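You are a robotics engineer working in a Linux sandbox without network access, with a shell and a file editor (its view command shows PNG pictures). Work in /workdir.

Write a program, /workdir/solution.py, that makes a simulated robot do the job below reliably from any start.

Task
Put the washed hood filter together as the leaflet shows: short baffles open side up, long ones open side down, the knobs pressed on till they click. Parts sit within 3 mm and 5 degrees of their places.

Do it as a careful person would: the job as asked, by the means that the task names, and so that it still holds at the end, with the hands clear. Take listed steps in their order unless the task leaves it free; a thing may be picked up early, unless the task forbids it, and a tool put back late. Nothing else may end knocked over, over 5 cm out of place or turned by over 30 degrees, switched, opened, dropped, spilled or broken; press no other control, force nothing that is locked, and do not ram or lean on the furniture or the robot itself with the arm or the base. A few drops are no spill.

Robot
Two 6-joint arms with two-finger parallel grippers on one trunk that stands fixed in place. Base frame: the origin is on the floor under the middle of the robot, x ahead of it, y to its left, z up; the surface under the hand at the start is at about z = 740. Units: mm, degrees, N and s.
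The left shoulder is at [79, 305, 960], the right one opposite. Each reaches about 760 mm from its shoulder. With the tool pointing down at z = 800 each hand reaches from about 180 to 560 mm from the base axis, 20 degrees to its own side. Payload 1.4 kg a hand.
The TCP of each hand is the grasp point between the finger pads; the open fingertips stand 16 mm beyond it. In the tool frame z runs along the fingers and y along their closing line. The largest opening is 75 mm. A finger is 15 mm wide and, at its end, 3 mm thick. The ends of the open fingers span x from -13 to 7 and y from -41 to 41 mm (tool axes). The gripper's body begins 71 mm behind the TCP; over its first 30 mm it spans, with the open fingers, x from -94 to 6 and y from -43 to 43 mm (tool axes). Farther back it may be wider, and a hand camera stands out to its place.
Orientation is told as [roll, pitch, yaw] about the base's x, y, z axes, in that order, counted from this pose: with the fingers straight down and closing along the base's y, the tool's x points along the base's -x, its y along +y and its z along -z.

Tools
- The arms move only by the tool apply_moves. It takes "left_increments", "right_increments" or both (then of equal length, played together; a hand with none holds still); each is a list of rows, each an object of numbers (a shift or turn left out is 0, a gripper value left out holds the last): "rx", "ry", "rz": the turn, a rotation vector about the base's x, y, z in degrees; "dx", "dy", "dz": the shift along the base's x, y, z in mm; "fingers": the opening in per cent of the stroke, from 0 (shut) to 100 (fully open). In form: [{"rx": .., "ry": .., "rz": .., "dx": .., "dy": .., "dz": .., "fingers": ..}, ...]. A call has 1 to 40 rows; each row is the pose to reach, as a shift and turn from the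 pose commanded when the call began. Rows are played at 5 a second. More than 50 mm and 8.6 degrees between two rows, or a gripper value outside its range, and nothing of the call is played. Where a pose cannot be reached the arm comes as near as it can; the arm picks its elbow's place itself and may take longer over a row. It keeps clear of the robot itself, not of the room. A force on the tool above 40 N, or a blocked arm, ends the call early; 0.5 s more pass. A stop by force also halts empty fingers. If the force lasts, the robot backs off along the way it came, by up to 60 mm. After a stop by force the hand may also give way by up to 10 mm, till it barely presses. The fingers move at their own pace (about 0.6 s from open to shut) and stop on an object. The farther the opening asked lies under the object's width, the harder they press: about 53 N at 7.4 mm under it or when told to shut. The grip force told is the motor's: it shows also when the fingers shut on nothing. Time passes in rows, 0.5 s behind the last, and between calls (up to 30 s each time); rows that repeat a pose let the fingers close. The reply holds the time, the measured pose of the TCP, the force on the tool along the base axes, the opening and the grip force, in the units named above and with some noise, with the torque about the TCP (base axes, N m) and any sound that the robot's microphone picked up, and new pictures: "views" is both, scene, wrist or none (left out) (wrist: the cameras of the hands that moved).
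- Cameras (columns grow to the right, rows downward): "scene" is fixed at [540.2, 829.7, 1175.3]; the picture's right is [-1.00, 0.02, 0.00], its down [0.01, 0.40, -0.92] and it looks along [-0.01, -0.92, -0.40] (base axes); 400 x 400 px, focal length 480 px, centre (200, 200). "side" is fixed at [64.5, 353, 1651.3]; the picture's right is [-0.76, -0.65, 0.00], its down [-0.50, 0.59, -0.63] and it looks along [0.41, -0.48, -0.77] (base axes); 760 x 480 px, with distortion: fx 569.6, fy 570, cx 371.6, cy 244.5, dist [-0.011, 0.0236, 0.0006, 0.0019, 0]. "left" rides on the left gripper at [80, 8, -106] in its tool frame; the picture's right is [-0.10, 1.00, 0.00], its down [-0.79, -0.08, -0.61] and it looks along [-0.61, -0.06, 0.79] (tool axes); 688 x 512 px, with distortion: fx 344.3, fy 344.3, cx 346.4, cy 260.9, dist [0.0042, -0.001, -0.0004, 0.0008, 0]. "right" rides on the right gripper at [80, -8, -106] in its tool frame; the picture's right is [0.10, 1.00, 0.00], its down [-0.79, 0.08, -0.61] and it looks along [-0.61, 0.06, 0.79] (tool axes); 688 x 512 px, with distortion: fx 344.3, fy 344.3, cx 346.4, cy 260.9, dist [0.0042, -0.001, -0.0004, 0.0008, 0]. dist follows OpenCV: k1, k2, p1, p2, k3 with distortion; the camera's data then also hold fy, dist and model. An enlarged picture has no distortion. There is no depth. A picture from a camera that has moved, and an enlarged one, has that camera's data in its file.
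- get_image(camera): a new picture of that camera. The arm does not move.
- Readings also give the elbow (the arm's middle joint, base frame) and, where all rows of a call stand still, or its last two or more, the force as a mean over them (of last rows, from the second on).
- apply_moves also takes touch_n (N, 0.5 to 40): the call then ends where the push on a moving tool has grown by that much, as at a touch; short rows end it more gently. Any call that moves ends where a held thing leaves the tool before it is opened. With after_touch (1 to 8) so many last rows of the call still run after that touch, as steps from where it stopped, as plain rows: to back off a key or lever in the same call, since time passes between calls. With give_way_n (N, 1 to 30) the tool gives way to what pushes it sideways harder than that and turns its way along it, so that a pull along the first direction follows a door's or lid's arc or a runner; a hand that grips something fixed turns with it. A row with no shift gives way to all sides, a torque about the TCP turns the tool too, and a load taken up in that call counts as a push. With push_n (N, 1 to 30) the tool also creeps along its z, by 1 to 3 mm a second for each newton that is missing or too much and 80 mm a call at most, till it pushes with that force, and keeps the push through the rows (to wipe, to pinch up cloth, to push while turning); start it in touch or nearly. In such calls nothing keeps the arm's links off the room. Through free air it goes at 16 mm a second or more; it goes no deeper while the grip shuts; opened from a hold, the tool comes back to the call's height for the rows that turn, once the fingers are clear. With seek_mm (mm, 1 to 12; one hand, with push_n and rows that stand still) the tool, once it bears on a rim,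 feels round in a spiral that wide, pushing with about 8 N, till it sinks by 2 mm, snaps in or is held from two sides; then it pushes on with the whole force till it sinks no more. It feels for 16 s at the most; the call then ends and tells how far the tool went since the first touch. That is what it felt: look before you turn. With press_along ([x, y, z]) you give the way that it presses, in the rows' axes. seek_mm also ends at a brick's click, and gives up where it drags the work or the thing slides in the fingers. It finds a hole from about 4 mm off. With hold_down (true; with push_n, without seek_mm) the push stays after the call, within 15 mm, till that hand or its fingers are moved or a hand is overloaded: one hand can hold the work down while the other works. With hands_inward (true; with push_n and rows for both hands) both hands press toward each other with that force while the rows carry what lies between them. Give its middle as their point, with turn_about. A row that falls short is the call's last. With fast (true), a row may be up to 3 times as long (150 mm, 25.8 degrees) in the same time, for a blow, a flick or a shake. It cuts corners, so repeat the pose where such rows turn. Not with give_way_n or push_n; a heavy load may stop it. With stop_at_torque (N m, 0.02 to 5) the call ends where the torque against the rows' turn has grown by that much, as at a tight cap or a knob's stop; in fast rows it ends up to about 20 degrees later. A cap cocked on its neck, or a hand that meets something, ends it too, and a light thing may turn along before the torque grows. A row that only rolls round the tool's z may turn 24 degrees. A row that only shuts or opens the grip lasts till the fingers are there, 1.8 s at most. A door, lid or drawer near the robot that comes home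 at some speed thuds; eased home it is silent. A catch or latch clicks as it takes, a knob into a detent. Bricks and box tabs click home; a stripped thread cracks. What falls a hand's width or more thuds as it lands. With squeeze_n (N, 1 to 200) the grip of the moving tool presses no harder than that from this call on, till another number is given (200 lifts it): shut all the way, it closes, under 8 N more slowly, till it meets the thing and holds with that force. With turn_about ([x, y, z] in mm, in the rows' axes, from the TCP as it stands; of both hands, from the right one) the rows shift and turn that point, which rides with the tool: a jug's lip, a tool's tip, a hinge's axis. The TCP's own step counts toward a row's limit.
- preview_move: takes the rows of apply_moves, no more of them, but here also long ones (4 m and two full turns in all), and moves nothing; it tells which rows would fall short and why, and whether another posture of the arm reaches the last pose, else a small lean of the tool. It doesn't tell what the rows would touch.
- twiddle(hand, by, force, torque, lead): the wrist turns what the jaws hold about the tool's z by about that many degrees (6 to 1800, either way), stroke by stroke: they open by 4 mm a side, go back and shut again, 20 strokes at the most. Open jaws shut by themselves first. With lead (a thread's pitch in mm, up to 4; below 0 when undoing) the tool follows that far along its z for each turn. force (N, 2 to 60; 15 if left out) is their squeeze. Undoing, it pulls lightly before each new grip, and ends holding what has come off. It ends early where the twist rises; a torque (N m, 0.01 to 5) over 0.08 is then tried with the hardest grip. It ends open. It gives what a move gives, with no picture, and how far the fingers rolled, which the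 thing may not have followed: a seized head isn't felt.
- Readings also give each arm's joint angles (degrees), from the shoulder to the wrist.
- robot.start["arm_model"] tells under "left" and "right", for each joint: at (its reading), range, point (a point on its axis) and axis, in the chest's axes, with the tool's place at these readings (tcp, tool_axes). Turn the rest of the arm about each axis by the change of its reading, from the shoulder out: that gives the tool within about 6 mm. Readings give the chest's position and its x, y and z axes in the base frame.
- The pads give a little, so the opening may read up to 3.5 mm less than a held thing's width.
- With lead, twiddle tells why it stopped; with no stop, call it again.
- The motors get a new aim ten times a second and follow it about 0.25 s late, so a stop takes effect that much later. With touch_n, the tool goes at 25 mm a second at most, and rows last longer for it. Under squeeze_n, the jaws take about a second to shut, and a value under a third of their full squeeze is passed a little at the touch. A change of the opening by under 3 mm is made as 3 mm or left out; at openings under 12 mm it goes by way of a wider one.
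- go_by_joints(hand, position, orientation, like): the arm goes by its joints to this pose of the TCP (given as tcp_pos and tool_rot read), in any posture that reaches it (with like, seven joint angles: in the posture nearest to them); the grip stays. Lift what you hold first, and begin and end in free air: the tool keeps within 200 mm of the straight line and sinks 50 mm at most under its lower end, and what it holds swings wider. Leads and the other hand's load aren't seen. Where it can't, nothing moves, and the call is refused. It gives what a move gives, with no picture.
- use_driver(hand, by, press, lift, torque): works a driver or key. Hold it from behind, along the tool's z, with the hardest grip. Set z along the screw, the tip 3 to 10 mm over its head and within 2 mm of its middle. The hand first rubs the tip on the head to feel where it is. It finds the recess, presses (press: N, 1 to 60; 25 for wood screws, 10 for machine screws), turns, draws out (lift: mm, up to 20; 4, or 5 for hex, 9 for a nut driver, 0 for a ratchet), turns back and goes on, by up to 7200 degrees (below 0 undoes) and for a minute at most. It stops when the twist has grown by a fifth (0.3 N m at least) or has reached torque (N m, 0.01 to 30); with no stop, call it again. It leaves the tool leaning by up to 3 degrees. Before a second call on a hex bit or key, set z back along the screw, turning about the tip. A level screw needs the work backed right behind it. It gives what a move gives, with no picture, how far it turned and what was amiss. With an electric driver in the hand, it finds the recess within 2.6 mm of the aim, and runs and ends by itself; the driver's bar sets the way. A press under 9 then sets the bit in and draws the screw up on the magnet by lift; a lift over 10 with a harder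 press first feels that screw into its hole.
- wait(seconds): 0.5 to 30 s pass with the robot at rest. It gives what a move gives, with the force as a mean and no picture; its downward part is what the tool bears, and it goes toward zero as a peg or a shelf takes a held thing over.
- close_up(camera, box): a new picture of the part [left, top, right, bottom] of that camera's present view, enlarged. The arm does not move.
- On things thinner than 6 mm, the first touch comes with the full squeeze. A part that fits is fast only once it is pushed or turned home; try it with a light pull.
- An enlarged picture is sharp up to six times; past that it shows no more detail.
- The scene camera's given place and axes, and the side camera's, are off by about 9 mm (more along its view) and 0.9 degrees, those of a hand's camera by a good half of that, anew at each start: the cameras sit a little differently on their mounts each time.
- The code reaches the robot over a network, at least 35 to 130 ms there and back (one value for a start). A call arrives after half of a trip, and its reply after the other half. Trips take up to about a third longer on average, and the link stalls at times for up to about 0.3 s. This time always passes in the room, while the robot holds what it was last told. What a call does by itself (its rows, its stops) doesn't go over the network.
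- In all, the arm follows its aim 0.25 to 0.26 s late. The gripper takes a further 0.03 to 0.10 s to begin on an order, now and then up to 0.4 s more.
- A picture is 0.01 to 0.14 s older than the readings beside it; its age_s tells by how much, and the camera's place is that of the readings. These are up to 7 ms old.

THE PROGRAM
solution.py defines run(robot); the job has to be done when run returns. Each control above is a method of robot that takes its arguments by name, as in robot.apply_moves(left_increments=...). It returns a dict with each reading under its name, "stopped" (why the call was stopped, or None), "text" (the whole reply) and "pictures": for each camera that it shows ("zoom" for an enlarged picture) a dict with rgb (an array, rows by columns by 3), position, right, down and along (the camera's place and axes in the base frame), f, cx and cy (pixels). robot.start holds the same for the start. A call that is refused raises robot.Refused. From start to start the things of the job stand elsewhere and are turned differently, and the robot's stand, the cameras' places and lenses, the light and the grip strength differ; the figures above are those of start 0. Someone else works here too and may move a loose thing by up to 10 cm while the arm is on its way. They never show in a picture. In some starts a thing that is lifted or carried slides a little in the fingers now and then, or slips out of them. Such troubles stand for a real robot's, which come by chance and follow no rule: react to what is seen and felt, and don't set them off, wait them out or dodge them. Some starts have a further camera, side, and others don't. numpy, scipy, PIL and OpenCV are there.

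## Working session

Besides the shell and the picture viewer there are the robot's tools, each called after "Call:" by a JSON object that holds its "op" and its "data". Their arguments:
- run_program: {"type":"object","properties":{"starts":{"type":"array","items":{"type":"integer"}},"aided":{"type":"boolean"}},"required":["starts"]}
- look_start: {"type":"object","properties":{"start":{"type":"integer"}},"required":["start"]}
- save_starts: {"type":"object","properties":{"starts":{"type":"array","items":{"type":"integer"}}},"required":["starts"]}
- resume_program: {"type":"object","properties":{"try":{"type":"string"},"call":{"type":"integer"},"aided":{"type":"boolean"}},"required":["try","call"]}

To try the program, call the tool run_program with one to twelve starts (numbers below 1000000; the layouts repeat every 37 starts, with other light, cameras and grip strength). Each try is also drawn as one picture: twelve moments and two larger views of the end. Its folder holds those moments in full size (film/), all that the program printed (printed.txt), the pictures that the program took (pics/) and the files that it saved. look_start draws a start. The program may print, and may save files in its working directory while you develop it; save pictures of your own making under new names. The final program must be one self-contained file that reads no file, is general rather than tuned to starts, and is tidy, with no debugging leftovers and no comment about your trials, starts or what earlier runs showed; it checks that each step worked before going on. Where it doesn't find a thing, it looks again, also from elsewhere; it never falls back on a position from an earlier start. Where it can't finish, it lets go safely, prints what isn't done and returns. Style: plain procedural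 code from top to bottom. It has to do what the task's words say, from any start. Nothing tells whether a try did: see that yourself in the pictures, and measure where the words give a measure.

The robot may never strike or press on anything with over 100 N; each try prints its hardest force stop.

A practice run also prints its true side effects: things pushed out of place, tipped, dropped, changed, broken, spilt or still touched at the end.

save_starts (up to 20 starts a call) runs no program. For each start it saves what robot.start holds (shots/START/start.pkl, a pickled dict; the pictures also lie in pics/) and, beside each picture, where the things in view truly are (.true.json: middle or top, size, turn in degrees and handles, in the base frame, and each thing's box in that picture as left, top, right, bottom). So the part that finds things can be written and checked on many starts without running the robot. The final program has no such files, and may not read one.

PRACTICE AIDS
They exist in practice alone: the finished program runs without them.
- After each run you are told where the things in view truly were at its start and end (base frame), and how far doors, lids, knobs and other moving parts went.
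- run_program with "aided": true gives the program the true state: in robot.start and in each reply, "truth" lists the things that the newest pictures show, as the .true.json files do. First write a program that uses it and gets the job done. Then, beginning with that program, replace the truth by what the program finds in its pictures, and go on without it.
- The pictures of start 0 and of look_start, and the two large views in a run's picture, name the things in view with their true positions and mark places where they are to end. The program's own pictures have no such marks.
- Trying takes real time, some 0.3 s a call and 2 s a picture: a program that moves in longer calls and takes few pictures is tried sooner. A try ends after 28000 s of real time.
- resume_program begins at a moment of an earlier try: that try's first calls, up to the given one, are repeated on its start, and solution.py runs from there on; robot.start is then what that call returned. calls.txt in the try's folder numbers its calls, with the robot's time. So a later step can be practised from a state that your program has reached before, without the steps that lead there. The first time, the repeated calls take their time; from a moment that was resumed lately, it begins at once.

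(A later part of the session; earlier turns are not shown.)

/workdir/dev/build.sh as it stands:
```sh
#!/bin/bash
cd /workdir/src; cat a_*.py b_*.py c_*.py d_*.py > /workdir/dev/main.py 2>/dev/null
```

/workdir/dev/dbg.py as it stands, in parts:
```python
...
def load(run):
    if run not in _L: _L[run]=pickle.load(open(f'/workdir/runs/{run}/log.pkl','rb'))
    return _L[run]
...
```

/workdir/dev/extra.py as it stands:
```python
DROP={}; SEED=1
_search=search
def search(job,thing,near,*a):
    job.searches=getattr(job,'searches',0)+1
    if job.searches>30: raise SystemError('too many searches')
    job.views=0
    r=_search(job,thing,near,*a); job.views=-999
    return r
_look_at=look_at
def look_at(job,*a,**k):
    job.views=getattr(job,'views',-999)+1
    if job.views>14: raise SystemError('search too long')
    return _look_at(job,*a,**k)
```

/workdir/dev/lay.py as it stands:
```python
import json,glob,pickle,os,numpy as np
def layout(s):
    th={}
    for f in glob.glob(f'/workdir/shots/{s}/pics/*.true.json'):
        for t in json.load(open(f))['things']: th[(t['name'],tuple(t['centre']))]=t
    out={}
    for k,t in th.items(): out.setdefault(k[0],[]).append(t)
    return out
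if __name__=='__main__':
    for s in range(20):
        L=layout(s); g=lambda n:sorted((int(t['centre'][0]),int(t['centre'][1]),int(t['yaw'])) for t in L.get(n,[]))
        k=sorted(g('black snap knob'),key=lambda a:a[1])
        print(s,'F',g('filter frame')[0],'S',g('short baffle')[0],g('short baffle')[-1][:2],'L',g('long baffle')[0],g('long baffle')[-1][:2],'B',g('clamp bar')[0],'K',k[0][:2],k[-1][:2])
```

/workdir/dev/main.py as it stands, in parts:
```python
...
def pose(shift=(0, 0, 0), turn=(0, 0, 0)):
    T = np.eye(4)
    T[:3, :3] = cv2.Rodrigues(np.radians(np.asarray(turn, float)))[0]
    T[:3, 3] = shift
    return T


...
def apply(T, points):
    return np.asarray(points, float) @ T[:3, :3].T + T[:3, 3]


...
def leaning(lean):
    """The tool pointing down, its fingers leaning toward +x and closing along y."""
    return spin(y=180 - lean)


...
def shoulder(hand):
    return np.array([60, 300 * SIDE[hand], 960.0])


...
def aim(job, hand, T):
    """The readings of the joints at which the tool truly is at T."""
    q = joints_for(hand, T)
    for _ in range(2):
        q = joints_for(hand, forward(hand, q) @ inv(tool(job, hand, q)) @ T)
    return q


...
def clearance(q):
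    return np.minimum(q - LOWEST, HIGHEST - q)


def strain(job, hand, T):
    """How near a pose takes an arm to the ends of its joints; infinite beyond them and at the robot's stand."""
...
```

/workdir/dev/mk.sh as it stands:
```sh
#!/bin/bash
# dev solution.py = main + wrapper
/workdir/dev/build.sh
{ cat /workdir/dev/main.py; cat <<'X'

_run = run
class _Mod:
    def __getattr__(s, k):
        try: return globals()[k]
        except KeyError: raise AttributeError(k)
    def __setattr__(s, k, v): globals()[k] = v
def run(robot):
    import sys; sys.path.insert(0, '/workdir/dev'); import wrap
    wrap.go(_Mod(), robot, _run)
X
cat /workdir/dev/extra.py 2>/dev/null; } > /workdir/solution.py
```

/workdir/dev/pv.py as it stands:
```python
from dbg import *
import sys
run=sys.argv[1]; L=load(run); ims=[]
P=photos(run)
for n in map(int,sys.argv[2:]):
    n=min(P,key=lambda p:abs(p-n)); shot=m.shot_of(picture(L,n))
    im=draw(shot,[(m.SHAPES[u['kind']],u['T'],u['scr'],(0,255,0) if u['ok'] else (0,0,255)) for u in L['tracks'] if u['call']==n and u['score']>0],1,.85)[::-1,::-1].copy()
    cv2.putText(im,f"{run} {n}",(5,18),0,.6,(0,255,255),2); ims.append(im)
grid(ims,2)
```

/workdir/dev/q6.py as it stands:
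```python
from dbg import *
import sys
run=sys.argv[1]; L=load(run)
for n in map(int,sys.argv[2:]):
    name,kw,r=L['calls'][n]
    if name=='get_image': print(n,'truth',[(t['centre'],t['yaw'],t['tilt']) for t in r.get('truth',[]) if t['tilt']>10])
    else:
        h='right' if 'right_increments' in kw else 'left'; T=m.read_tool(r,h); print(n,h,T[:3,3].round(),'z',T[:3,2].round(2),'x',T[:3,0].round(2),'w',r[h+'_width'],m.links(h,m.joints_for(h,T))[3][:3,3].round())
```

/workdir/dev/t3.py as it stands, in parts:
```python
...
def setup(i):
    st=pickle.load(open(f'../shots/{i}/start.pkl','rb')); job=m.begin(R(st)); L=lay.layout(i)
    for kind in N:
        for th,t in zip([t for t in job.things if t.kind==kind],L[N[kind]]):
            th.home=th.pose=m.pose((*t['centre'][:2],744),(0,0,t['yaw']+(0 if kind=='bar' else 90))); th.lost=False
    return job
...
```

```bash
cd /workdir; cp solution.py dev/fallback_023.py; ls runs/023_start8 runs/023_start8/film | head -30; dev/mk.sh; tail -5 solution.py
```

```text
runs/023_start8:
calls.txt
film
film.png
pics
printed.txt
solution.py

runs/023_start8/film:
00_0s.png
01_29s.png
02_71s.png
03_101s.png
04_145s.png
05_186s.png
06_273s.png
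07_339s.png
08_471s.png
09_600s.png
10_802s.png
11_868s.png
_look_at=look_at
def look_at(job,*a,**k):
    job.views=getattr(job,'views',-999)+1
    if job.views>14: raise SystemError('search too long')
    return _look_at(job,*a,**k)
```

Call:
{"op": "run_program", "data": {"starts": [37,38,42,44,46,48,51,55], "aided": true}}

```text
start 37: the program ran to its end; ended at 767 s after 452 calls; force stops 0; side effects: none; picture: runs/024_start37/film.png
truly, at the start (base frame, mm): filter frame middle [577.0, -61.0, 763.0], turned -90.0 degrees; short baffle middle [380.0, 278.0, 750.0], turned 2.0 degrees; short baffle middle [443.0, 284.0, 750.0], turned 0.0 degrees; short baffle middle [506.0, 281.0, 750.0], turned 2.0 degrees; short baffle middle [569.0, 287.0, 750.0], turned 0.0 degrees; short baffle middle [632.0, 285.0, 750.0], turned 2.0 degrees; long baffle middle [448.0, -390.0, 750.0], turned -13.0 degrees; long baffle middle [511.0, -399.0, 750.0], turned -11.0 degrees; long baffle middle [571.0, -417.0, 750.0], turned -13.0 degrees; long baffle middle [634.0, -426.0, 750.0], turned -11.0 degrees; clamp bar middle [356.0, -54.0, 762.0], turned -85.0 degrees; clamp bar middle [404.0, -50.0, 762.0], turned -85.0 degrees; black snap knob middle [404.0, -296.0, 754.0], turned -102.0 degrees; black snap knob middle [393.0, -349.0, 754.0], turned -102.0 degrees; black snap knob middle [381.0, -401.0, 754.0], turned -102.0 degrees; black snap knob middle [370.0, -454.0, 754.0], turned -102.0 degrees
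truly, at the end (base frame, mm): filter frame middle [577.0, -62.0, 763.0], turned -90.0 degrees; short baffle middle [577.0, -166.0, 754.0], turned -90.0 degrees; short baffle middle [577.0, -114.0, 754.0], turned 90.0 degrees; short baffle middle [577.0, -61.0, 754.0], turned 90.0 degrees; short baffle middle [577.0, -9.0, 754.0], turned 90.0 degrees; short baffle middle [577.0, 42.0, 754.0], turned 91.0 degrees; long baffle middle [577.0, 16.0, 760.0], turned 90.0 degrees; long baffle middle [577.0, -36.0, 760.0], turned 90.0 degrees; long baffle middle [578.0, -87.0, 760.0], turned 90.0 degrees; long baffle middle [577.0, -139.0, 760.0], turned 90.0 degrees; clamp bar middle [665.0, -62.0, 785.0], turned -90.0 degrees; clamp bar middle [490.0, -62.0, 785.0], turned -90.0 degrees; black snap knob middle [489.0, -194.0, 784.0], turned -88.0 degrees; black snap knob middle [666.0, -193.0, 784.0], turned -132.0 degrees; black snap knob middle [489.0, 70.0, 784.0], turned -74.0 degrees; black snap knob middle [666.0, 71.0, 784.0], turned -71.0 degrees
The filter is assembled.
res +++++++++++++++ calls 452 real 1497 in calls 1266 cpu 161

start 38: the program ran to its end; ended at 883 s after 528 calls; force stops 0; side effects: none; picture: runs/024_start38/film.png
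truly, at the start (base frame, mm): filter frame middle [614.0, -60.0, 763.0], turned -90.0 degrees; short baffle middle [424.0, 283.0, 750.0], turned -2.0 degrees; short baffle middle [487.0, 283.0, 750.0], turned -4.0 degrees; short baffle middle [550.0, 275.0, 750.0], turned -2.0 degrees; short baffle middle [613.0, 276.0, 750.0], turned -4.0 degrees; short baffle middle [675.0, 268.0, 750.0], turned -2.0 degrees; long baffle middle [488.0, -382.0, 750.0], turned -2.0 degrees; long baffle middle [551.0, -379.0, 750.0], turned 0.0 degrees; long baffle middle [614.0, -384.0, 750.0], turned -2.0 degrees; long baffle middle [677.0, -381.0, 750.0], turned 0.0 degrees; clamp bar middle [405.0, -47.0, 762.0], turned -92.0 degrees; clamp bar middle [453.0, -49.0, 762.0], turned -92.0 degrees; black snap knob middle [427.0, -298.0, 754.0], turned -91.0 degrees; black snap knob middle [426.0, -352.0, 754.0], turned -91.0 degrees; black snap knob middle [425.0, -406.0, 754.0], turned -91.0 degrees; black snap knob middle [424.0, -460.0, 754.0], turned -91.0 degrees
truly, at the end (base frame, mm): filter frame middle [615.0, -60.0, 763.0], turned -90.0 degrees; short baffle middle [615.0, -164.0, 754.0], turned -90.0 degrees; short baffle middle [614.0, -112.0, 754.0], turned -89.0 degrees; short baffle middle [615.0, -59.0, 754.0], turned -90.0 degrees; short baffle middle [614.0, -8.0, 754.0], turned -90.0 degrees; short baffle middle [613.0, 45.0, 754.0], turned 91.0 degrees; long baffle middle [614.0, 18.0, 760.0], turned 90.0 degrees; long baffle middle [615.0, -34.0, 760.0], turned 91.0 degrees; long baffle middle [614.0, -86.0, 760.0], turned 90.0 degrees; long baffle middle [615.0, -137.0, 760.0], turned 91.0 degrees; clamp bar middle [702.0, -60.0, 785.0], turned -90.0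 degrees; clamp bar middle [526.0, -61.0, 785.0], turned -90.0 degrees; black snap knob middle [527.0, -192.0, 784.0], turned -74.0 degrees; black snap knob middle [704.0, -191.0, 784.0], turned -15.0 degrees; black snap knob middle [525.0, 72.0, 784.0], turned 0.0 degrees; black snap knob middle [702.0, 73.0, 784.0], turned -46.0 degrees
The filter is assembled.
res +++++++++++++++ calls 528 real 1732 in calls 1423 cpu 249

start 42: the program ran to its end; ended at 729 s after 457 calls; force stops 0; side effects: none; picture: runs/024_start42/film.png
truly, at the start (base frame, mm): filter frame middle [598.0, 8.0, 763.0], turned -89.0 degrees; short baffle middle [445.0, 352.0, 750.0], turned 1.0 degrees; short baffle middle [508.0, 357.0, 750.0], turned -1.0 degrees; short baffle middle [571.0, 353.0, 750.0], turned 1.0 degrees; short baffle middle [634.0, 358.0, 750.0], turned -1.0 degrees; short baffle middle [697.0, 354.0, 750.0], turned 1.0 degrees; long baffle middle [446.0, -359.0, 750.0], turned -16.0 degrees; long baffle middle [508.0, -371.0, 750.0], turned -14.0 degrees; long baffle middle [568.0, -391.0, 750.0], turned -16.0 degrees; long baffle middle [630.0, -403.0, 750.0], turned -14.0 degrees; clamp bar middle [364.0, 35.0, 762.0], turned -84.0 degrees; clamp bar middle [412.0, 40.0, 762.0], turned -84.0 degrees; black snap knob middle [407.0, -262.0, 754.0], turned -105.0 degrees; black snap knob middle [393.0, -314.0, 754.0], turned -105.0 degrees; black snap knob middle [379.0, -366.0, 754.0], turned -105.0 degrees; black snap knob middle [365.0, -419.0, 754.0], turned -105.0 degrees
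truly, at the end (base frame, mm): filter frame middle [598.0, 9.0, 763.0], turned -89.0 degrees; short baffle middle [600.0, -95.0, 754.0], turned -89.0 degrees; short baffle middle [599.0, -43.0, 754.0], turned -89.0 degrees; short baffle middle [598.0, 8.0, 754.0], turned -89.0 degrees; short baffle middle [598.0, 60.0, 754.0], turned -89.0 degrees; short baffle middle [596.0, 112.0, 754.0], turned 91.0 degrees; long baffle middle [597.0, 86.0, 760.0], turned -89.0 degrees; long baffle middle [598.0, 34.0, 760.0], turned -89.0 degrees; long baffle middle [598.0, -18.0, 760.0], turned -89.0 degrees; long baffle middle [599.0, -69.0, 760.0], turned -89.0 degrees; clamp bar middle [687.0, 9.0, 785.0], turned -89.0 degrees; clamp bar middle [511.0, 7.0, 785.0], turned -89.0 degrees; black snap knob middle [512.0, -125.0, 784.0], turned -90.0 degrees; black snap knob middle [689.0, -122.0, 784.0], turned -149.0 degrees; black snap knob middle [508.0, 139.0, 784.0], turned -104.0 degrees; black snap knob middle [685.0, 142.0, 784.0], turned -60.0 degrees
The filter is assembled.
res +++++++++++++++ calls 457 real 1495 in calls 1251 cpu 156

start 44: the program ran to its end; ended at 691 s after 467 calls; force stops 0; side effects: none; picture: runs/024_start44/film.png
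truly, at the start (base frame, mm): filter frame middle [592.0, 51.0, 763.0], turned -101.0 degrees; short baffle middle [386.0, 398.0, 750.0], turned 6.0 degrees; short baffle middle [448.0, 407.0, 750.0], turned 4.0 degrees; short baffle middle [511.0, 409.0, 750.0], turned 6.0 degrees; short baffle middle [574.0, 418.0, 750.0], turned 4.0 degrees; short baffle middle [637.0, 420.0, 750.0], turned 6.0 degrees; long baffle middle [433.0, -319.0, 750.0], turned 2.0 degrees; long baffle middle [495.0, -311.0, 750.0], turned 4.0 degrees; long baffle middle [558.0, -312.0, 750.0], turned 2.0 degrees; long baffle middle [621.0, -304.0, 750.0], turned 4.0 degrees; clamp bar middle [350.0, 39.0, 762.0], turned -88.0 degrees; clamp bar middle [398.0, 41.0, 762.0], turned -88.0 degrees; black snap knob middle [365.0, -240.0, 754.0], turned -87.0 degrees; black snap knob middle [368.0, -293.0, 754.0], turned -87.0 degrees; black snap knob middle [371.0, -347.0, 754.0], turned -87.0 degrees; black snap knob middle [374.0, -401.0, 754.0], turned -87.0 degrees
truly, at the end (base frame, mm): filter frame middle [592.0, 51.0, 763.0], turned -101.0 degrees; short baffle middle [572.0, -51.0, 754.0], turned -101.0 degrees; short baffle middle [583.0, 0.0, 754.0], turned -101.0 degrees; short baffle middle [593.0, 51.0, 754.0], turned -101.0 degrees; short baffle middle [603.0, 102.0, 754.0], turned -101.0 degrees; short baffle middle [613.0, 153.0, 754.0], turned -101.0 degrees; long baffle middle [606.0, 127.0, 760.0], turned 79.0 degrees; long baffle middle [598.0, 77.0, 760.0], turned 79.0 degrees; long baffle middle [588.0, 25.0, 760.0], turned 79.0 degrees; long baffle middle [577.0, -25.0, 760.0], turned 79.0 degrees; clamp bar middle [679.0, 35.0, 785.0], turned -101.0 degrees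; clamp bar middle [505.0, 67.0, 785.0], turned -101.0 degrees; black snap knob middle [704.0, 164.0, 784.0], turned -54.0 degrees; black snap knob middle [530.0, 197.0, 784.0], turned -38.0 degrees; black snap knob middle [654.0, -95.0, 784.0], turned -111.0 degrees; black snap knob middle [481.0, -62.0, 784.0], turned -38.0 degrees
The filter is assembled.
res +++++++++++++++ calls 467 real 1367 in calls 1154 cpu 126

start 46: the program ran to its end; ended at 1076 s after 554 calls; force stops 0; side effects: none; picture: runs/024_start46/film.png
truly, at the start (base frame, mm): filter frame middle [564.0, 42.0, 763.0], turned -90.0 degrees; short baffle middle [485.0, 417.0, 750.0], turned -3.0 degrees; short baffle middle [548.0, 417.0, 750.0], turned -5.0 degrees; short baffle middle [611.0, 408.0, 750.0], turned -3.0 degrees; short baffle middle [674.0, 408.0, 750.0], turned -5.0 degrees; short baffle middle [737.0, 400.0, 750.0], turned -3.0 degrees; long baffle middle [461.0, -301.0, 750.0], turned -13.0 degrees; long baffle middle [524.0, -310.0, 750.0], turned -11.0 degrees; long baffle middle [585.0, -327.0, 750.0], turned -13.0 degrees; long baffle middle [647.0, -335.0, 750.0], turned -11.0 degrees; clamp bar middle [350.0, 74.0, 762.0], turned -91.0 degrees; clamp bar middle [398.0, 73.0, 762.0], turned -91.0 degrees; black snap knob middle [417.0, -207.0, 754.0], turned -102.0 degrees; black snap knob middle [406.0, -260.0, 754.0], turned -102.0 degrees; black snap knob middle [395.0, -313.0, 754.0], turned -102.0 degrees; black snap knob middle [384.0, -365.0, 754.0], turned -102.0 degrees
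truly, at the end (base frame, mm): filter frame middle [565.0, 42.0, 763.0], turned -90.0 degrees; short baffle middle [565.0, -61.0, 754.0], turned -89.0 degrees; short baffle middle [565.0, -10.0, 754.0], turned -90.0 degrees; short baffle middle [565.0, 42.0, 754.0], turned -90.0 degrees; short baffle middle [565.0, 94.0, 754.0], turned -90.0 degrees; short baffle middle [564.0, 146.0, 754.0], turned -89.0 degrees; long baffle middle [564.0, 120.0, 760.0], turned -90.0 degrees; long baffle middle [564.0, 68.0, 760.0], turned -90.0 degrees; long baffle middle [564.0, 16.0, 760.0], turned -90.0 degrees; long baffle middle [565.0, -35.0, 760.0], turned -90.0 degrees; clamp bar middle [654.0, 44.0, 785.0], turned -90.0 degrees; clamp bar middle [476.0, 43.0, 785.0], turned -90.0 degrees; black snap knob middle [477.0, -90.0, 784.0], turned -72.0 degrees; black snap knob middle [654.0, -89.0, 784.0], turned -132.0 degrees; black snap knob middle [475.0, 174.0, 784.0], turned 3.0 degrees; black snap knob middle [652.0, 175.0, 784.0], turned -11.0 degrees
The filter is assembled.
res +++++++++++++++ calls 554 real 2073 in calls 1660 cpu 317

start 48: the program ran to its end; ended at 763 s after 476 calls; force stops 0; side effects: none; picture: runs/024_start48/film.png
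truly, at the start (base frame, mm): filter frame middle [604.0, 31.0, 763.0], turned -86.0 degrees; short baffle middle [370.0, 383.0, 750.0], turned 0.0 degrees; short baffle middle [433.0, 386.0, 750.0], turned -2.0 degrees; short baffle middle [496.0, 380.0, 750.0], turned 0.0 degrees; short baffle middle [559.0, 383.0, 750.0], turned -2.0 degrees; short baffle middle [622.0, 377.0, 750.0], turned 0.0 degrees; long baffle middle [461.0, -280.0, 750.0], turned 2.0 degrees; long baffle middle [524.0, -272.0, 750.0], turned 4.0 degrees; long baffle middle [587.0, -272.0, 750.0], turned 2.0 degrees; long baffle middle [649.0, -264.0, 750.0], turned 4.0 degrees; clamp bar middle [340.0, 47.0, 762.0], turned -89.0 degrees; clamp bar middle [388.0, 48.0, 762.0], turned -89.0 degrees; black snap knob middle [393.0, -201.0, 754.0], turned -87.0 degrees; black snap knob middle [396.0, -255.0, 754.0], turned -87.0 degrees; black snap knob middle [400.0, -309.0, 754.0], turned -87.0 degrees; black snap knob middle [403.0, -362.0, 754.0], turned -87.0 degrees
truly, at the end (base frame, mm): filter frame middle [597.0, 28.0, 763.0], turned -86.0 degrees; short baffle middle [604.0, -76.0, 754.0], turned -86.0 degrees; short baffle middle [600.0, -24.0, 754.0], turned -86.0 degrees; short baffle middle [597.0, 28.0, 754.0], turned -85.0 degrees; short baffle middle [593.0, 79.0, 754.0], turned -86.0 degrees; short baffle middle [588.0, 131.0, 754.0], turned -86.0 degrees; long baffle middle [592.0, 106.0, 760.0], turned -86.0 degrees; long baffle middle [595.0, 54.0, 760.0], turned 94.0 degrees; long baffle middle [598.0, 1.0, 760.0], turned -86.0 degrees; long baffle middle [602.0, -50.0, 760.0], turned 94.0 degrees; clamp bar middle [686.0, 35.0, 785.0], turned -86.0 degrees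; clamp bar middle [508.0, 21.0, 785.0], turned -86.0 degrees; black snap knob middle [675.0, 166.0, 784.0], turned -37.0 degrees; black snap knob middle [499.0, 153.0, 784.0], turned -97.0 degrees; black snap knob middle [695.0, -97.0, 784.0], turned -7.0 degrees; black snap knob middle [518.0, -111.0, 784.0], turned -53.0 degrees
The filter is assembled.
res +++++++++++++++ calls 476 real 1479 in calls 1259 cpu 161

start 51: the program ran to its end; ended at 838 s after 519 calls; force stops 0; side effects: none; picture: runs/024_start51/film.png
truly, at the start (base frame, mm): filter frame middle [623.0, 96.0, 763.0], turned -89.0 degrees; short baffle middle [423.0, 432.0, 750.0], turned 12.0 degrees; short baffle middle [484.0, 448.0, 750.0], turned 10.0 degrees; short baffle middle [547.0, 456.0, 750.0], turned 12.0 degrees; short baffle middle [608.0, 472.0, 750.0], turned 10.0 degrees; short baffle middle [670.0, 480.0, 750.0], turned 12.0 degrees; long baffle middle [504.0, -270.0, 750.0], turned 2.0 degrees; long baffle middle [567.0, -263.0, 750.0], turned 4.0 degrees; long baffle middle [630.0, -264.0, 750.0], turned 2.0 degrees; long baffle middle [692.0, -257.0, 750.0], turned 4.0 degrees; clamp bar middle [394.0, 121.0, 762.0], turned -88.0 degrees; clamp bar middle [442.0, 123.0, 762.0], turned -88.0 degrees; black snap knob middle [437.0, -191.0, 754.0], turned -87.0 degrees; black snap knob middle [439.0, -245.0, 754.0], turned -87.0 degrees; black snap knob middle [442.0, -299.0, 754.0], turned -87.0 degrees; black snap knob middle [445.0, -353.0, 754.0], turned -87.0 degrees
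truly, at the end (base frame, mm): filter frame middle [598.0, 89.0, 763.0], turned -88.0 degrees; short baffle middle [600.0, -14.0, 754.0], turned -88.0 degrees; short baffle middle [600.0, 37.0, 754.0], turned -88.0 degrees; short baffle middle [599.0, 89.0, 754.0], turned -88.0 degrees; short baffle middle [596.0, 141.0, 754.0], turned -88.0 degrees; short baffle middle [595.0, 192.0, 754.0], turned -88.0 degrees; long baffle middle [595.0, 167.0, 760.0], turned -88.0 degrees; long baffle middle [597.0, 115.0, 760.0], turned -88.0 degrees; long baffle middle [599.0, 62.0, 760.0], turned -88.0 degrees; long baffle middle [600.0, 11.0, 760.0], turned -88.0 degrees; clamp bar middle [686.0, 92.0, 785.0], turned -88.0 degrees; clamp bar middle [509.0, 86.0, 785.0], turned -88.0 degrees; black snap knob middle [683.0, 223.0, 784.0], turned -40.0 degrees; black snap knob middle [506.0, 219.0, 784.0], turned -39.0 degrees; black snap knob middle [690.0, -40.0, 784.0], turned -129.0 degrees; black snap knob middle [513.0, -45.0, 784.0], turned -53.0 degrees
The filter is assembled.
res +++++++++++++++ calls 519 real 1614 in calls 1331 cpu 193

start 55: the program ran to its end; ended at 883 s after 574 calls; force stops 0; side effects: none; picture: runs/024_start55/film.png
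truly, at the start (base frame, mm): filter frame middle [587.0, 82.0, 763.0], turned -104.0 degrees; short baffle middle [361.0, 430.0, 750.0], turned 4.0 degrees; short baffle middle [423.0, 438.0, 750.0], turned 2.0 degrees; short baffle middle [486.0, 437.0, 750.0], turned 4.0 degrees; short baffle middle [549.0, 445.0, 750.0], turned 2.0 degrees; short baffle middle [612.0, 445.0, 750.0], turned 4.0 degrees; long baffle middle [463.0, -235.0, 750.0], turned -5.0 degrees; long baffle middle [526.0, -235.0, 750.0], turned -3.0 degrees; long baffle middle [589.0, -244.0, 750.0], turned -5.0 degrees; long baffle middle [652.0, -244.0, 750.0], turned -3.0 degrees; clamp bar middle [343.0, 92.0, 762.0], turned -92.0 degrees; clamp bar middle [391.0, 90.0, 762.0], turned -92.0 degrees; black snap knob middle [405.0, -148.0, 754.0], turned -94.0 degrees; black snap knob middle [402.0, -202.0, 754.0], turned -94.0 degrees; black snap knob middle [398.0, -256.0, 754.0], turned -94.0 degrees; black snap knob middle [395.0, -310.0, 754.0], turned -94.0 degrees
truly, at the end (base frame, mm): filter frame middle [587.0, 82.0, 763.0], turned -104.0 degrees; short baffle middle [563.0, -19.0, 754.0], turned -103.0 degrees; short baffle middle [575.0, 31.0, 754.0], turned -104.0 degrees; short baffle middle [587.0, 81.0, 754.0], turned -104.0 degrees; short baffle middle [600.0, 132.0, 754.0], turned -104.0 degrees; short baffle middle [612.0, 183.0, 754.0], turned -104.0 degrees; long baffle middle [605.0, 158.0, 760.0], turned -104.0 degrees; long baffle middle [593.0, 107.0, 760.0], turned -104.0 degrees; long baffle middle [581.0, 57.0, 760.0], turned -104.0 degrees; long baffle middle [568.0, 6.0, 760.0], turned -104.0 degrees; clamp bar middle [673.0, 62.0, 785.0], turned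 -104.0 degrees; clamp bar middle [501.0, 103.0, 785.0], turned -104.0 degrees; black snap knob middle [470.0, -25.0, 784.0], turned -92.0 degrees; black snap knob middle [642.0, -67.0, 784.0], turned -153.0 degrees; black snap knob middle [532.0, 231.0, 784.0], turned -46.0 degrees; black snap knob middle [704.0, 189.0, 784.0], turned -64.0 degrees
The filter is assembled.
res ++++++++++++++++ calls 574 real 1857 in calls 1595 cpu 177
```

```bash
cd /workdir/runs; for r in 024_*; do echo "== $r: lowF $(grep -c 'lowered False' $r/trace.txt) trim $(grep -c TRIM $r/trace.txt)"; grep -E "pressed False|picked False|lined False|SEARCH|STOP|TEXT|drag|REVIEW.*False" $r/trace.txt | grep -v snap | cut -c1-150 | head -14; done; cd ../dev; python kn.py 024
```

```text
== 024_start37: lowF 0 trim 0
   0  SEARCH frame0 near [550  40]
 129    lined False [-0.1 -0.3  0.3  0.2  0.1 -0. ] sd [0.9 0.3 0.5 0.6 0.4 0.2]
 129  SEARCH frame0 near [588.5 -69.6 743.2]
 144  drag left short3 at [645.  276.8 744. ] by [-99.9  -3.1  -0. ] price 6.6
 155  SEARCH short3 near [543.5 274.7 743.1]
 217  drag right long8 at [ 574.2 -424.4  744.1] by [-38.8   9.7  -0. ] price 5.5
 228  SEARCH long8 near [ 531.5 -415.1  743.9]
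 251  drag right long9 at [ 635.7 -435.2  744. ] by [-97.8  21.   -0. ] price 6.5
 264  SEARCH long9 near [ 537.3 -414.4  743.8]
== 024_start38: lowF 2 trim 2
   0  SEARCH frame0 near [550  40]
  25  SEARCH long9 near [ 553.5 -377.4  744.1]
  36   picked False w=22.4
  36  SEARCH short1 near [420.6 286.5 744.2]
  70    STOP stopped in row 6 (right hand): the held thing left the tool; the commanded pose is now the measured one
  70  SEARCH short1 near [620.6 -33.5 806.4]
 154  drag left short2 at [607.6 281.8 744.1] by [-39.9   2.5  -0. ] price 6.2
 164  SEARCH short2 near [564.  284.7 744. ]
 189  drag left short4 at [669.6 275.  743.9] by [-100.    3.   -0.] price 7.8
 202  SEARCH short4 near [568.1 278.7 743.6]
 271  drag right long8 at [ 615.2 -379.2  744.1] by [-100.     2.7   -0. ] price 6.7
 285  SEARCH long8 near [ 511.9 -376.1  743.9]
 306  drag right long9 at [ 677.6 -376.1  744. ] by [-130.   -1.   -0.] price 8.3
 320  SEARCH long9 near [ 545.3 -378.2  743.7]
== 024_start42: lowF 0 trim 4
   0  SEARCH frame0 near [550  40]
 106  drag left short2 at [640.1 360.2 744. ] by [-70.    0.7  -0. ] price 6.1
 119  SEARCH short2 near [571.2 360.5 743.9]
 142  drag left short3 at [702.5 356.6 744. ] by [-129.9   -3.8   -0. ] price 11.2
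 155  SEARCH short3 near [571.7 353.9 743.9]
 231  drag right long9 at [ 632.7 -402.5  744. ] by [-96.8  24.9  -0. ] price 6.2
 244  SEARCH long9 near [ 532.6 -378.4  744. ]
== 024_start44: lowF 0 trim 3
   0  SEARCH frame0 near [550  40]
 119  drag left short3 at [634.2 424.5 744. ] by [-99.4 -10.5  -0. ] price 6.4
 133  SEARCH short3 near [534.9 414.5 743.8]
 277  drag right long9 at [ 616.9 -299.8  744. ] by [-69.8  -5.   -0. ] price 6.0
 289  SEARCH long9 near [ 543.2 -305.1  744. ]
== 024_start46: lowF 0 trim 7
   0  SEARCH frame0 near [550  40]
  71  drag left short1 at [611.6 405.4 744. ] by [-39.9   2.3  -0. ] price 4.9
  81  SEARCH short1 near [571.1 409.  743.8]
 104  drag left short2 at [673.9 405.3 744. ] by [-99.6   8.9  -0. ] price 6.1
 115  SEARCH short2 near [573.  415.2 743.9]
 138  drag left short3 at [735.6 396.5 744. ] by [-129.8    7.    -0. ] price 80.8
 151  SEARCH short3 near [601.4 404.3 743.9]
 155  drag left short3 at [736.7 395.4 742.9] by [-129.9    5.7   -0. ] price 79.7
 168  SEARCH short3 near [605.1 402.7 743.6]
 172  drag left short3 at [734.8 395.6 742.7] by [-129.9    5.4   -0. ] price 78.7
 185  SEARCH short3 near [602.4 402.1 743.4]
 189  drag left short3 at [732.7 396.2 742.9] by [-129.9    6.    -0. ] price 77.6
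 202  SEARCH short3 near [606.1 404.2 743.4]
 206  drag left short3 at [730.2 397.5 743. ] by [-129.8    6.4   -0. ] price 39.2
== 024_start48: lowF 0 trim 1
   0  SEARCH frame0 near [550  40]
  26  drag left frame0 at [611.5  36.7 743.5] by [-10.   -0.7  -0. ] price 1.1
  43  SEARCH frame0 near [603.8  38.5 743.4]
 150  drag left short4 at [626.5 384.  744. ] by [-100.   -0.   -0.] price 6.0
 161  SEARCH short4 near [524.5 384.5 743.9]
 248  drag right long8 at [ 594.  -265.9  744. ] by [-69.9  -3.2  -0. ] price 6.5
 260  SEARCH long8 near [ 520.2 -269.   744.3]
 289  drag right long7 at [ 655.9 -257.9  744. ] by [-129.6  -10.5   -0. ] price 7.4
 302  SEARCH long7 near [ 524.1 -268.5  744. ]
== 024_start51: lowF 0 trim 4
   0  SEARCH frame0 near [550  40]
  26  drag left frame0 at [612.5 112.  743.5] by [-30.   -1.1  -0. ] price 0.9
  41    STOP stopped in row 2 (left hand): the arm was blocked (hand on something outside); the commanded pose is now the measured one
  42    STOP stopped in row 6 (left hand): the arm was blocked (hand on something outside); the commanded pose is now the measured one
  43    STOP stopped in row 7 (left hand): the arm was blocked (hand on something outside); the commanded pose is now the measured one
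  44    STOP stopped in row 8 (left hand): the arm was blocked (hand on something outside); the commanded pose is now the measured one
  46  SEARCH frame0 near [595.5 112.2 743.5]
  48  drag left frame0 at [604.2 112.8 744.3] by [-20.   -0.9  -0. ] price 0.8
  67  SEARCH frame0 near [585.3 111.5 744.5]
 126  drag left short5 at [587.4 488.3 744. ] by [-39.2  -7.7  -0. ] price 4.9
 136  SEARCH short5 near [545.  481.8 744.2]
 159  drag left short2 at [649.2 497.4 744. ] by [-126.6  -29.4   -0. ] price 7.0
 172  SEARCH short2 near [520.5 468.7 744. ]
 294  drag right long9 at [ 623.3 -248.6  744. ] by [-99.9  -5.2  -0. ] price 8.1
== 024_start55: lowF 5 trim 2
   0  SEARCH frame0 near [550  40]
 121  drag left short3 at [599.1 444.5 744. ] by [-69.8  -5.4  -0. ] price 5.2
 123  SEARCH short3 near [599.2 444.5 744. ]
 262  drag right long9 at [ 636.4 -244.4  744. ] by [-69.9   3.6  -0. ] price 6.3
 275  SEARCH long9 near [ 565.5 -239.2  744.3]
 438 REVIEW bar False [ 0.4  0.1 -1. ]
 438  SEARCH bar11 near [487.7 102.4 766.2]
32 0 steps [ 0  0 18  7  4  2  0  1]
left 11 [-0.6 -0.4] [1.6 0.6]
right 21 [0.2 0.1] [1.3 1. ]
024_start37 right True 1 7 445 [-0.9 -0.9] 3.2 20 13
024_start42 right True 1 5 489 [-0.5  1.5] 0.9 20 21
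024_start51 right True 1 5 515 [ 1.3 -1.1] 2.0 20 31
```

```bash
cd /workdir/runs; awk '$1>=136 && $1<=156 || $1>=204 && $1<=262' 024_start46/trace.txt | grep -vE "#[0-9]+"| cut -c1-170; echo; awk '$1>=26 && $1<=68' 024_start51/trace.txt | grep -vE "#[0-9]+"| cut -c1-150
```

```text
 138   put [ 0.2 51.1  4.  -3.4 -0.4  0. ] lost=False holder=frame
 138 FILL short [  0.  104.1   3.5] t=280
 138  drag left short3 at [735.6 396.5 744. ] by [-129.8    7.    -0. ] price 80.8
 143     settle n=3 [-99.6 -16.1 -15. ]
 146     TRIM left [ 0.1 -1.   1.8 -0.9  0.2 -0.4]
 147     settle n=3 [-104.   -18.7   -3.7]
 148     TRIM left [ 0.1 -0.8  1.8 -1.8  0.1  0.1]
 150     force [0 0 0] at [589.7 410.6 763.1] off [ 0.3  2.9 -0.8] F=[-2.6, -0.7, 0.0]
 151  SEARCH short3 near [601.4 404.3 743.9]
 155   FOUND True [736.7 395.4 742.9  -0.   -1.3  87.5]
 155  drag left short3 at [736.7 395.4 742.9] by [-129.9    5.7   -0. ] price 79.7
 206   FOUND True [730.2 397.5 743.   -0.1  -1.2  87.2]
 206  drag left short3 at [730.2 397.5 743. ] by [-129.8    6.4   -0. ] price 39.2
 209     settle n=1 [-0.2 -0.  -0.2]
 212     settle n=2 [-0.5 -0.3 -0.5]
 217     force [0 0 0] at [582.  408.6 767.9] off [-0.4 -0.1 -0.2] F=[0.8, -0.3, 1.3]
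 218  SEARCH short3 near [596.9 407.1 743.1]
 222   FOUND True [596.2 403.8 744.    1.2   0.1 -92.6]
 222  drag left short3 at [596.2 403.8 744. ] by [-69.9   3.2  -0. ] price 4.9
 226     settle n=2 [ 0.9 -0.1  0.8]
 229     settle n=2 [ 0.7  0.7 -0.5]
 232     force [0 0 0] at [508.7 409.  769.1] off [-0.6 -0.   0.3] F=[-0.4, -1.0, -0.3]
 233  SEARCH short3 near [521.4 408.3 744.4]
 237   FOUND True [521.6 408.1 744.7   0.2  -0.6 -93.3]
 237  pick left short3 at [521.6 408.1 744.7] up=1.00 g=[28.8 16.2 21.3] z=[-3.4  0.  -9.4] price 0.9
 240     settle n=1 [-0.4 -1.  -0.3]
 244     settle n=3 [ 0.1  1.  -0.4]
 245   picked True w=0.9
 245  put_in short3 to [  0.  104.1   3.5]
 249     settle n=2 [0.9 0.7 1.1]
 250    lined True [ 0.9 -0.7  3.  -0.1 -0.3 -0.3] sd [0.6 0.3 0.8 0.6 0.7 0.2]
 251    lowered True [0.3 0.1 1.1] F=[0.2, 0.8, 0.6]
 254   put [ -0.  103.5   4.3   0.3  -0.1   0.1] lost=False holder=frame
 256 REVIEW short True [ 0.2 -0.9  1.3] [ 0.4 -1.   1.5] [ 0.2 -0.8  0.8] [0.2 0.1 0.6] [-0.6 -0.   0.9]
 256 FILL long [ 0.  78.1  9.6] t=618
 256  pick right long8 at [ 456.7 -304.5  744. ] up=1.00 g=[-31.3   0.   20.8] z=[ 5.7  0.  -8.2] price 4.5
 261     settle n=2 [ 0.1  0.9 -0.9]

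  26 SURVEY 0 f[612. 112.] s[404. 444.] s[650. 497.] s[465. 461.] s[527. 471.] s[588. 488.] l[ 499. -257.] l[ 688. -240.] l[ 562. -249.] l[ 625. -249.
  26  drag left frame0 at [612.5 112.  743.5] by [-30.   -1.1  -0. ] price 0.9
  30     settle n=1 [-0.6 -0.4 -0.4]
  34     settle n=3 [ 0.1  0.4 -0.9]
  37     force [-4.  -0.1 -0. ] at [546.6 108.7 768.5] off [10.7 -1.2  2.6] F=[10.1, -1.6, 2.0]
  38     force [-8.  -0.3 -0. ] at [544.2 107.6 767.5] off [ 9.7 -2.3  1.5] F=[7.1, 1.7, -0.1]
  39     force [-12.   -0.4  -0. ] at [542.2 105.2 768. ] off [10.  -4.6  2. ] F=[12.5, 1.8, 1.9]
  40     force [-16.   -0.6  -0. ] at [540.5 103.8 767.4] off [10.5 -5.8  1.5] F=[13.6, -0.3, 2.9]
  41    STOP stopped in row 2 (left hand): the arm was blocked (hand on something outside); the commanded pose is now the measured one
  41     force [-20.   -0.7  -0. ] at [547.9 103.  771.3] off [19.6 -6.6  5.4] F=[-1.2, 0.9, 0.3]
  42    STOP stopped in row 6 (left hand): the arm was blocked (hand on something outside); the commanded pose is now the measured one
  42     force [-24.   -0.9  -0. ] at [530.3  82.  769.8] off [  2.  -27.6   3.9] F=[-1.9, 1.9, 1.0]
  43    STOP stopped in row 7 (left hand): the arm was blocked (hand on something outside); the commanded pose is now the measured one
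  43     force [-24.   -0.9  -0. ] at [526.9  74.1 771.5] off [  9.6 -35.1   5.6] F=[-1.8, 1.0, 1.3]
  44    STOP stopped in row 8 (left hand): the arm was blocked (hand on something outside); the commanded pose is now the measured one
  44     force [-28.  -1.  -0.] at [523.8  72.5 771.1] off [ 10.3 -36.5   5.1] F=[1.8, 1.1, 0.7]
  45     force [0 0 0] at [518.3  72.9 770. ] off [-5.6  0.4 -1.1] F=[0.3, 1.3, 1.7]
  46  SEARCH frame0 near [595.5 112.2 743.5]
  47     TRIM left [ 0.2 -0.4 -0.7 -1.8  1.2  0.3]
  48   FOUND True [604.2 112.8 744.3  -0.    0.2   2.6]
  48  drag left frame0 at [604.2 112.8 744.3] by [-20.   -0.9  -0. ] price 0.8
  53     settle n=3 [ 0.1  0.9 -0.5]
  56     settle n=2 [ 0.8 -0.5  0.6]
  59     force [-4.  -0.2 -0. ] at [536.5 107.4 770.5] off [10.4 -1.5  3.7] F=[11.5, -1.4, -0.8]
  60     force [-8.  -0.4 -0. ] at [534.  106.8 768.9] off [ 9.6 -2.   2.1] F=[-0.2, 4.3, 2.3]
  61     force [-12.   -0.5  -0. ] at [530.3 103.7 769.8] off [ 8.4 -5.   3. ] F=[11.4, 0.1, 2.5]
  62     force [-16.   -0.7  -0. ] at [524.2 100.4 769.7] off [ 6.1 -8.1  2.9] F=[6.9, 3.0, 4.3]
  63     force [-16.   -0.7  -0. ] at [519.6  98.7 769.8] off [ 7.8 -9.5  3. ] F=[6.0, 5.1, 5.6]
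  64     force [-16.   -0.7  -0. ] at [518.3  97.8 769.9] off [  8.6 -10.4   3.1] F=[9.9, 1.3, 4.9]
  65     force [-20.   -0.9  -0. ] at [515.4  96.  769.8] off [  7.  -12.1   3. ] F=[12.1, 1.8, 5.7]
  66     force [0 0 0] at [520.1  99.4 773.1] off [4.7 3.4 3.3] F=[-5.0, 3.2, -0.1]
  67     TRIM left [-0.5  0.4  0.   1.8 -0.9  0. ]
  67  SEARCH frame0 near [585.3 111.5 744.5]
```

```bash
cd /workdir/dev; python pv.py 024_start46 141 145; python q6.py 024_start46 144 146 147 148 149 150 151
```

```text
144 truth []
146 left [626. 382. 761.] z [ 0.35  0.01 -0.94] x [-0.93  0.09 -0.35] w 72.2 [ 584.  373. 1001.]
147 left [627. 381. 761.] z [ 0.34  0.01 -0.94] x [-0.94  0.09 -0.34] w 72.2 [ 585.  372. 1001.]
148 left [628. 387. 761.] z [ 0.36  0.   -0.93] x [-0.93  0.1  -0.36] w 72.2 [ 583.  379. 1001.]
149 left [591. 410. 762.] z [ 0.35  0.01 -0.94] x [-0.93  0.09 -0.34] w 72.2 [ 550.  400. 1003.]
150 left [591. 413. 761.] z [ 0.35  0.01 -0.94] x [-0.93  0.09 -0.35] w 72.2 [ 549.  402. 1002.]
151 left [594. 414. 808.] z [ 0.34  0.01 -0.94] x [-0.94  0.09 -0.34] w 72.2 [ 554.  403. 1049.]
```

```bash
cd /workdir/dev; cat t3b.py | head -30; python - <<'X'
import json,glob,numpy as np, main as m
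for s in range(20):
    fs=glob.glob(f'../shots/{s}/**/*.true.json',recursive=True)
    T={}
    for f in fs:
        d=json.load(open(f)); d=d['things'] if isinstance(d,dict) and 'things' in d else d
        for t in d: T[(t['name'],tuple(np.round(t.get('centre',t.get('middle'))[:2])))]=t
    out=[]
    for n,h in(('short baffle','left'),('long baffle','right'),('filter frame','left')):
        P=np.array([k[1] for k in T if k[0]==n]); r=np.linalg.norm(P-m.shoulder(h)[:2],axis=1); out.append(f"{n[:5]} {P[r.argmax()]} r={r.max():.0f}")
    print(s,*out)
X
```

```text
from t3 import *
for i in map(int,sys.argv[1:]):
    job=setup(i); t0=time.time(); p=m.frame_drag_plan(job); o=f'F{m.norm(p.pull):.0f}({p.hand[0]}{p.price:.0f})'; job.frame.pose=m.pose(p.pull)@job.frame.pose
    for kind,places in m.PLACES.items():
        supply=np.mean([t.pose[:3,3] for t in m.known(job) if t.kind==kind],axis=0); o+=' | '
        for place in sorted(places,key=lambda P:-m.norm((job.frame.pose@P)[:3,3]-supply)):
            th=min([t for t in job.things if t.kind==kind and t.place is None],key=lambda t:t.pose[0,3]); o+=' '
            for k in range(4):
                p=m.next_step(job,th,place)
                if p.goal is None: th.pose=m.pose(p.pull)@th.pose; o+=f'd{m.norm(p.pull):.0f}'; continue
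                o+=f'{p.hand[0].upper()}{p.price:.0f}'
                if p.price==np.inf or m.norm((p.goal-job.frame.pose@place)[:3,3])<1: break
                th.pose=p.goal
            th.pose=job.frame.pose@place; th.place=place
    print(i,o,round(time.time()-t0),flush=True)
0 short [632. 284.] r=572 long  [ 634. -426.] r=588 filte [577. -62.] r=631
1 short [675. 268.] r=616 long  [ 677. -381.] r=622 filte [614. -60.] r=661
2 short [592. 460.] r=556 long  [ 642. -272.] r=583 filte [538.  91.] r=522
3 short [615. 395.] r=563 long  [ 631. -342.] r=573 filte [562.  50.] r=561
4 short [642. 313.] r=582 long  [ 613. -385.] r=559 filte [525. -35.] r=573
5 short [697. 354.] r=639 long  [ 630. -403.] r=579 filte [598.   8.] r=612
6 short [587. 398.] r=536 long  [ 559. -312.] r=499 filte [531.  44.] r=536
7 short [637. 420.] r=589 long  [ 621. -304.] r=561 filte [592.  51.] r=587
8 short [613. 371.] r=558 long  [ 623. -322.] r=563 filte [570.  47.] r=569
9 short [737. 400.] r=684 long  [ 647. -335.] r=588 filte [564.  42.] r=566
10 short [630. 388.] r=577 long  [ 570. -288.] r=510 filte [548.  40.] r=553
11 short [622. 377.] r=567 long  [ 649. -264.] r=590 filte [604.  31.] r=607
12 short [615. 440.] r=572 long  [ 576. -261.] r=517 filte [548. 109.] r=524
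13 short [598. 368.] r=542 long  [ 584. -388.] r=531 filte [526.  11.] r=548
14 short [670. 480.] r=636 long  [ 692. -257.] r=633 filte [623.  96.] r=599
15 short [586. 452.] r=548 long  [ 572. -227.] r=517 filte [524. 114.] r=500
16 short [597. 293.] r=537 long  [ 611. -375.] r=556 filte [537. -51.] r=592
17 short [584. 512.] r=565 long  [ 599. -204.] r=547 filte [526. 146.] r=491
18 short [612. 445.] r=571 long  [ 652. -244.] r=595 filte [587.  82.] r=570
19 short [691. 350.] r=633 long  [ 628. -380.] r=574 filte [562.   0.] r=585
```

```bash
cd /workdir/dev; cat t3.py | head -24; python - <<'X'
from t3 import *
job=setup(9); th=max([t for t in job.things if t.kind=='short'],key=lambda t:t.pose[0,3])
for t in job.things:
    if t.kind=='short' and t is not th: t.lost=True
for lean in (36,42,46,50,54,58,62):
    best=None
    for x in range(660,800,2):
        start=m.pose((x,400,744)); T=start@m.pose((-15.5+6+8*np.tan(np.radians(lean)),0,5))@m.leaning(lean)@m.pose((-6.5,0,-16))
        s=m.strain(job,'left',T)
        if s<np.inf: best=(x,round(s,1),m.clearance(m.aim(job,'left',T)).round(),round(m.apply(T,m.BODY_POINTS)[:,2].min()-744,1))
    print(lean,best)
X
```

```text
# planner dry run on true layouts
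from dbg import *
import lay,sys
N={'frame':'filter frame','short':'short baffle','long':'long baffle','bar':'clamp bar','knob':'black snap knob'}
class R:
    def __init__(s,st): s.start=st
def setup(i):
    st=pickle.load(open(f'../shots/{i}/start.pkl','rb')); job=m.begin(R(st)); L=lay.layout(i)
    for kind in N:
        for th,t in zip([t for t in job.things if t.kind==kind],L[N[kind]]):
            th.home=th.pose=m.pose((*t['centre'][:2],744),(0,0,t['yaw']+(0 if kind=='bar' else 90))); th.lost=False
    return job
if __name__=='__main__':
  for i in map(int,sys.argv[1:]):
    job=setup(i); t0=time.time(); p=m.frame_drag_plan(job); o=f'F{m.norm(p.pull):.0f}({p.hand[0]}{p.price:.0f})'; job.frame.pose=m.pose(p.pull)@job.frame.pose
    for kind,places in m.PLACES.items():
        supply=np.mean([t.pose[:3,3] for t in m.known(job) if t.kind==kind],axis=0); o+=' | '
        for place in sorted(places,key=lambda P:-m.norm((job.frame.pose@P)[:3,3]-supply)):
            th=min([t for t in job.things if t.kind==kind and t.place is None],key=lambda t:t.pose[0,3]); o+=' '
            for k in range(4):
                p=m.route(job,th,th.pose,place)
                if p.price>8 and kind in('short','long') and not m.covers(job,job.frame,th.pose[:3,3]):
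                    d=m.drag_plan(job,th,place)
                    if d.price<p.price: th.pose=m.pose(d.pull)@th.pose; o+=f'd{m.norm(d.pull):.0f}'; continue
36 (692, np.float64(9.3), array([130.,  41.,   4.,  55.,  82., 110.]), np.float64(46.0))
42 (716, np.float64(13.9), array([130.,  39.,   3.,  62.,  81., 111.]), np.float64(32.0))
46 (730, np.float64(9.7), array([130.,  38.,   4.,  67.,  81., 111.]), np.float64(22.5))
50 (744, np.float64(15.1), array([130.,  37.,   3.,  72.,  80., 112.]), np.float64(12.9))
54 (756, np.float64(13.9), array([130.,  35.,   3.,  77.,  80., 112.]), np.float64(2.9))
58 (766, np.float64(9.3), array([130.,  34.,   4.,  83.,  80., 113.]), np.float64(-8.7))
62 (774, np.float64(6.1), array([130.,  33.,   5.,  87.,  79., 113.]), np.float64(-20.2))
```

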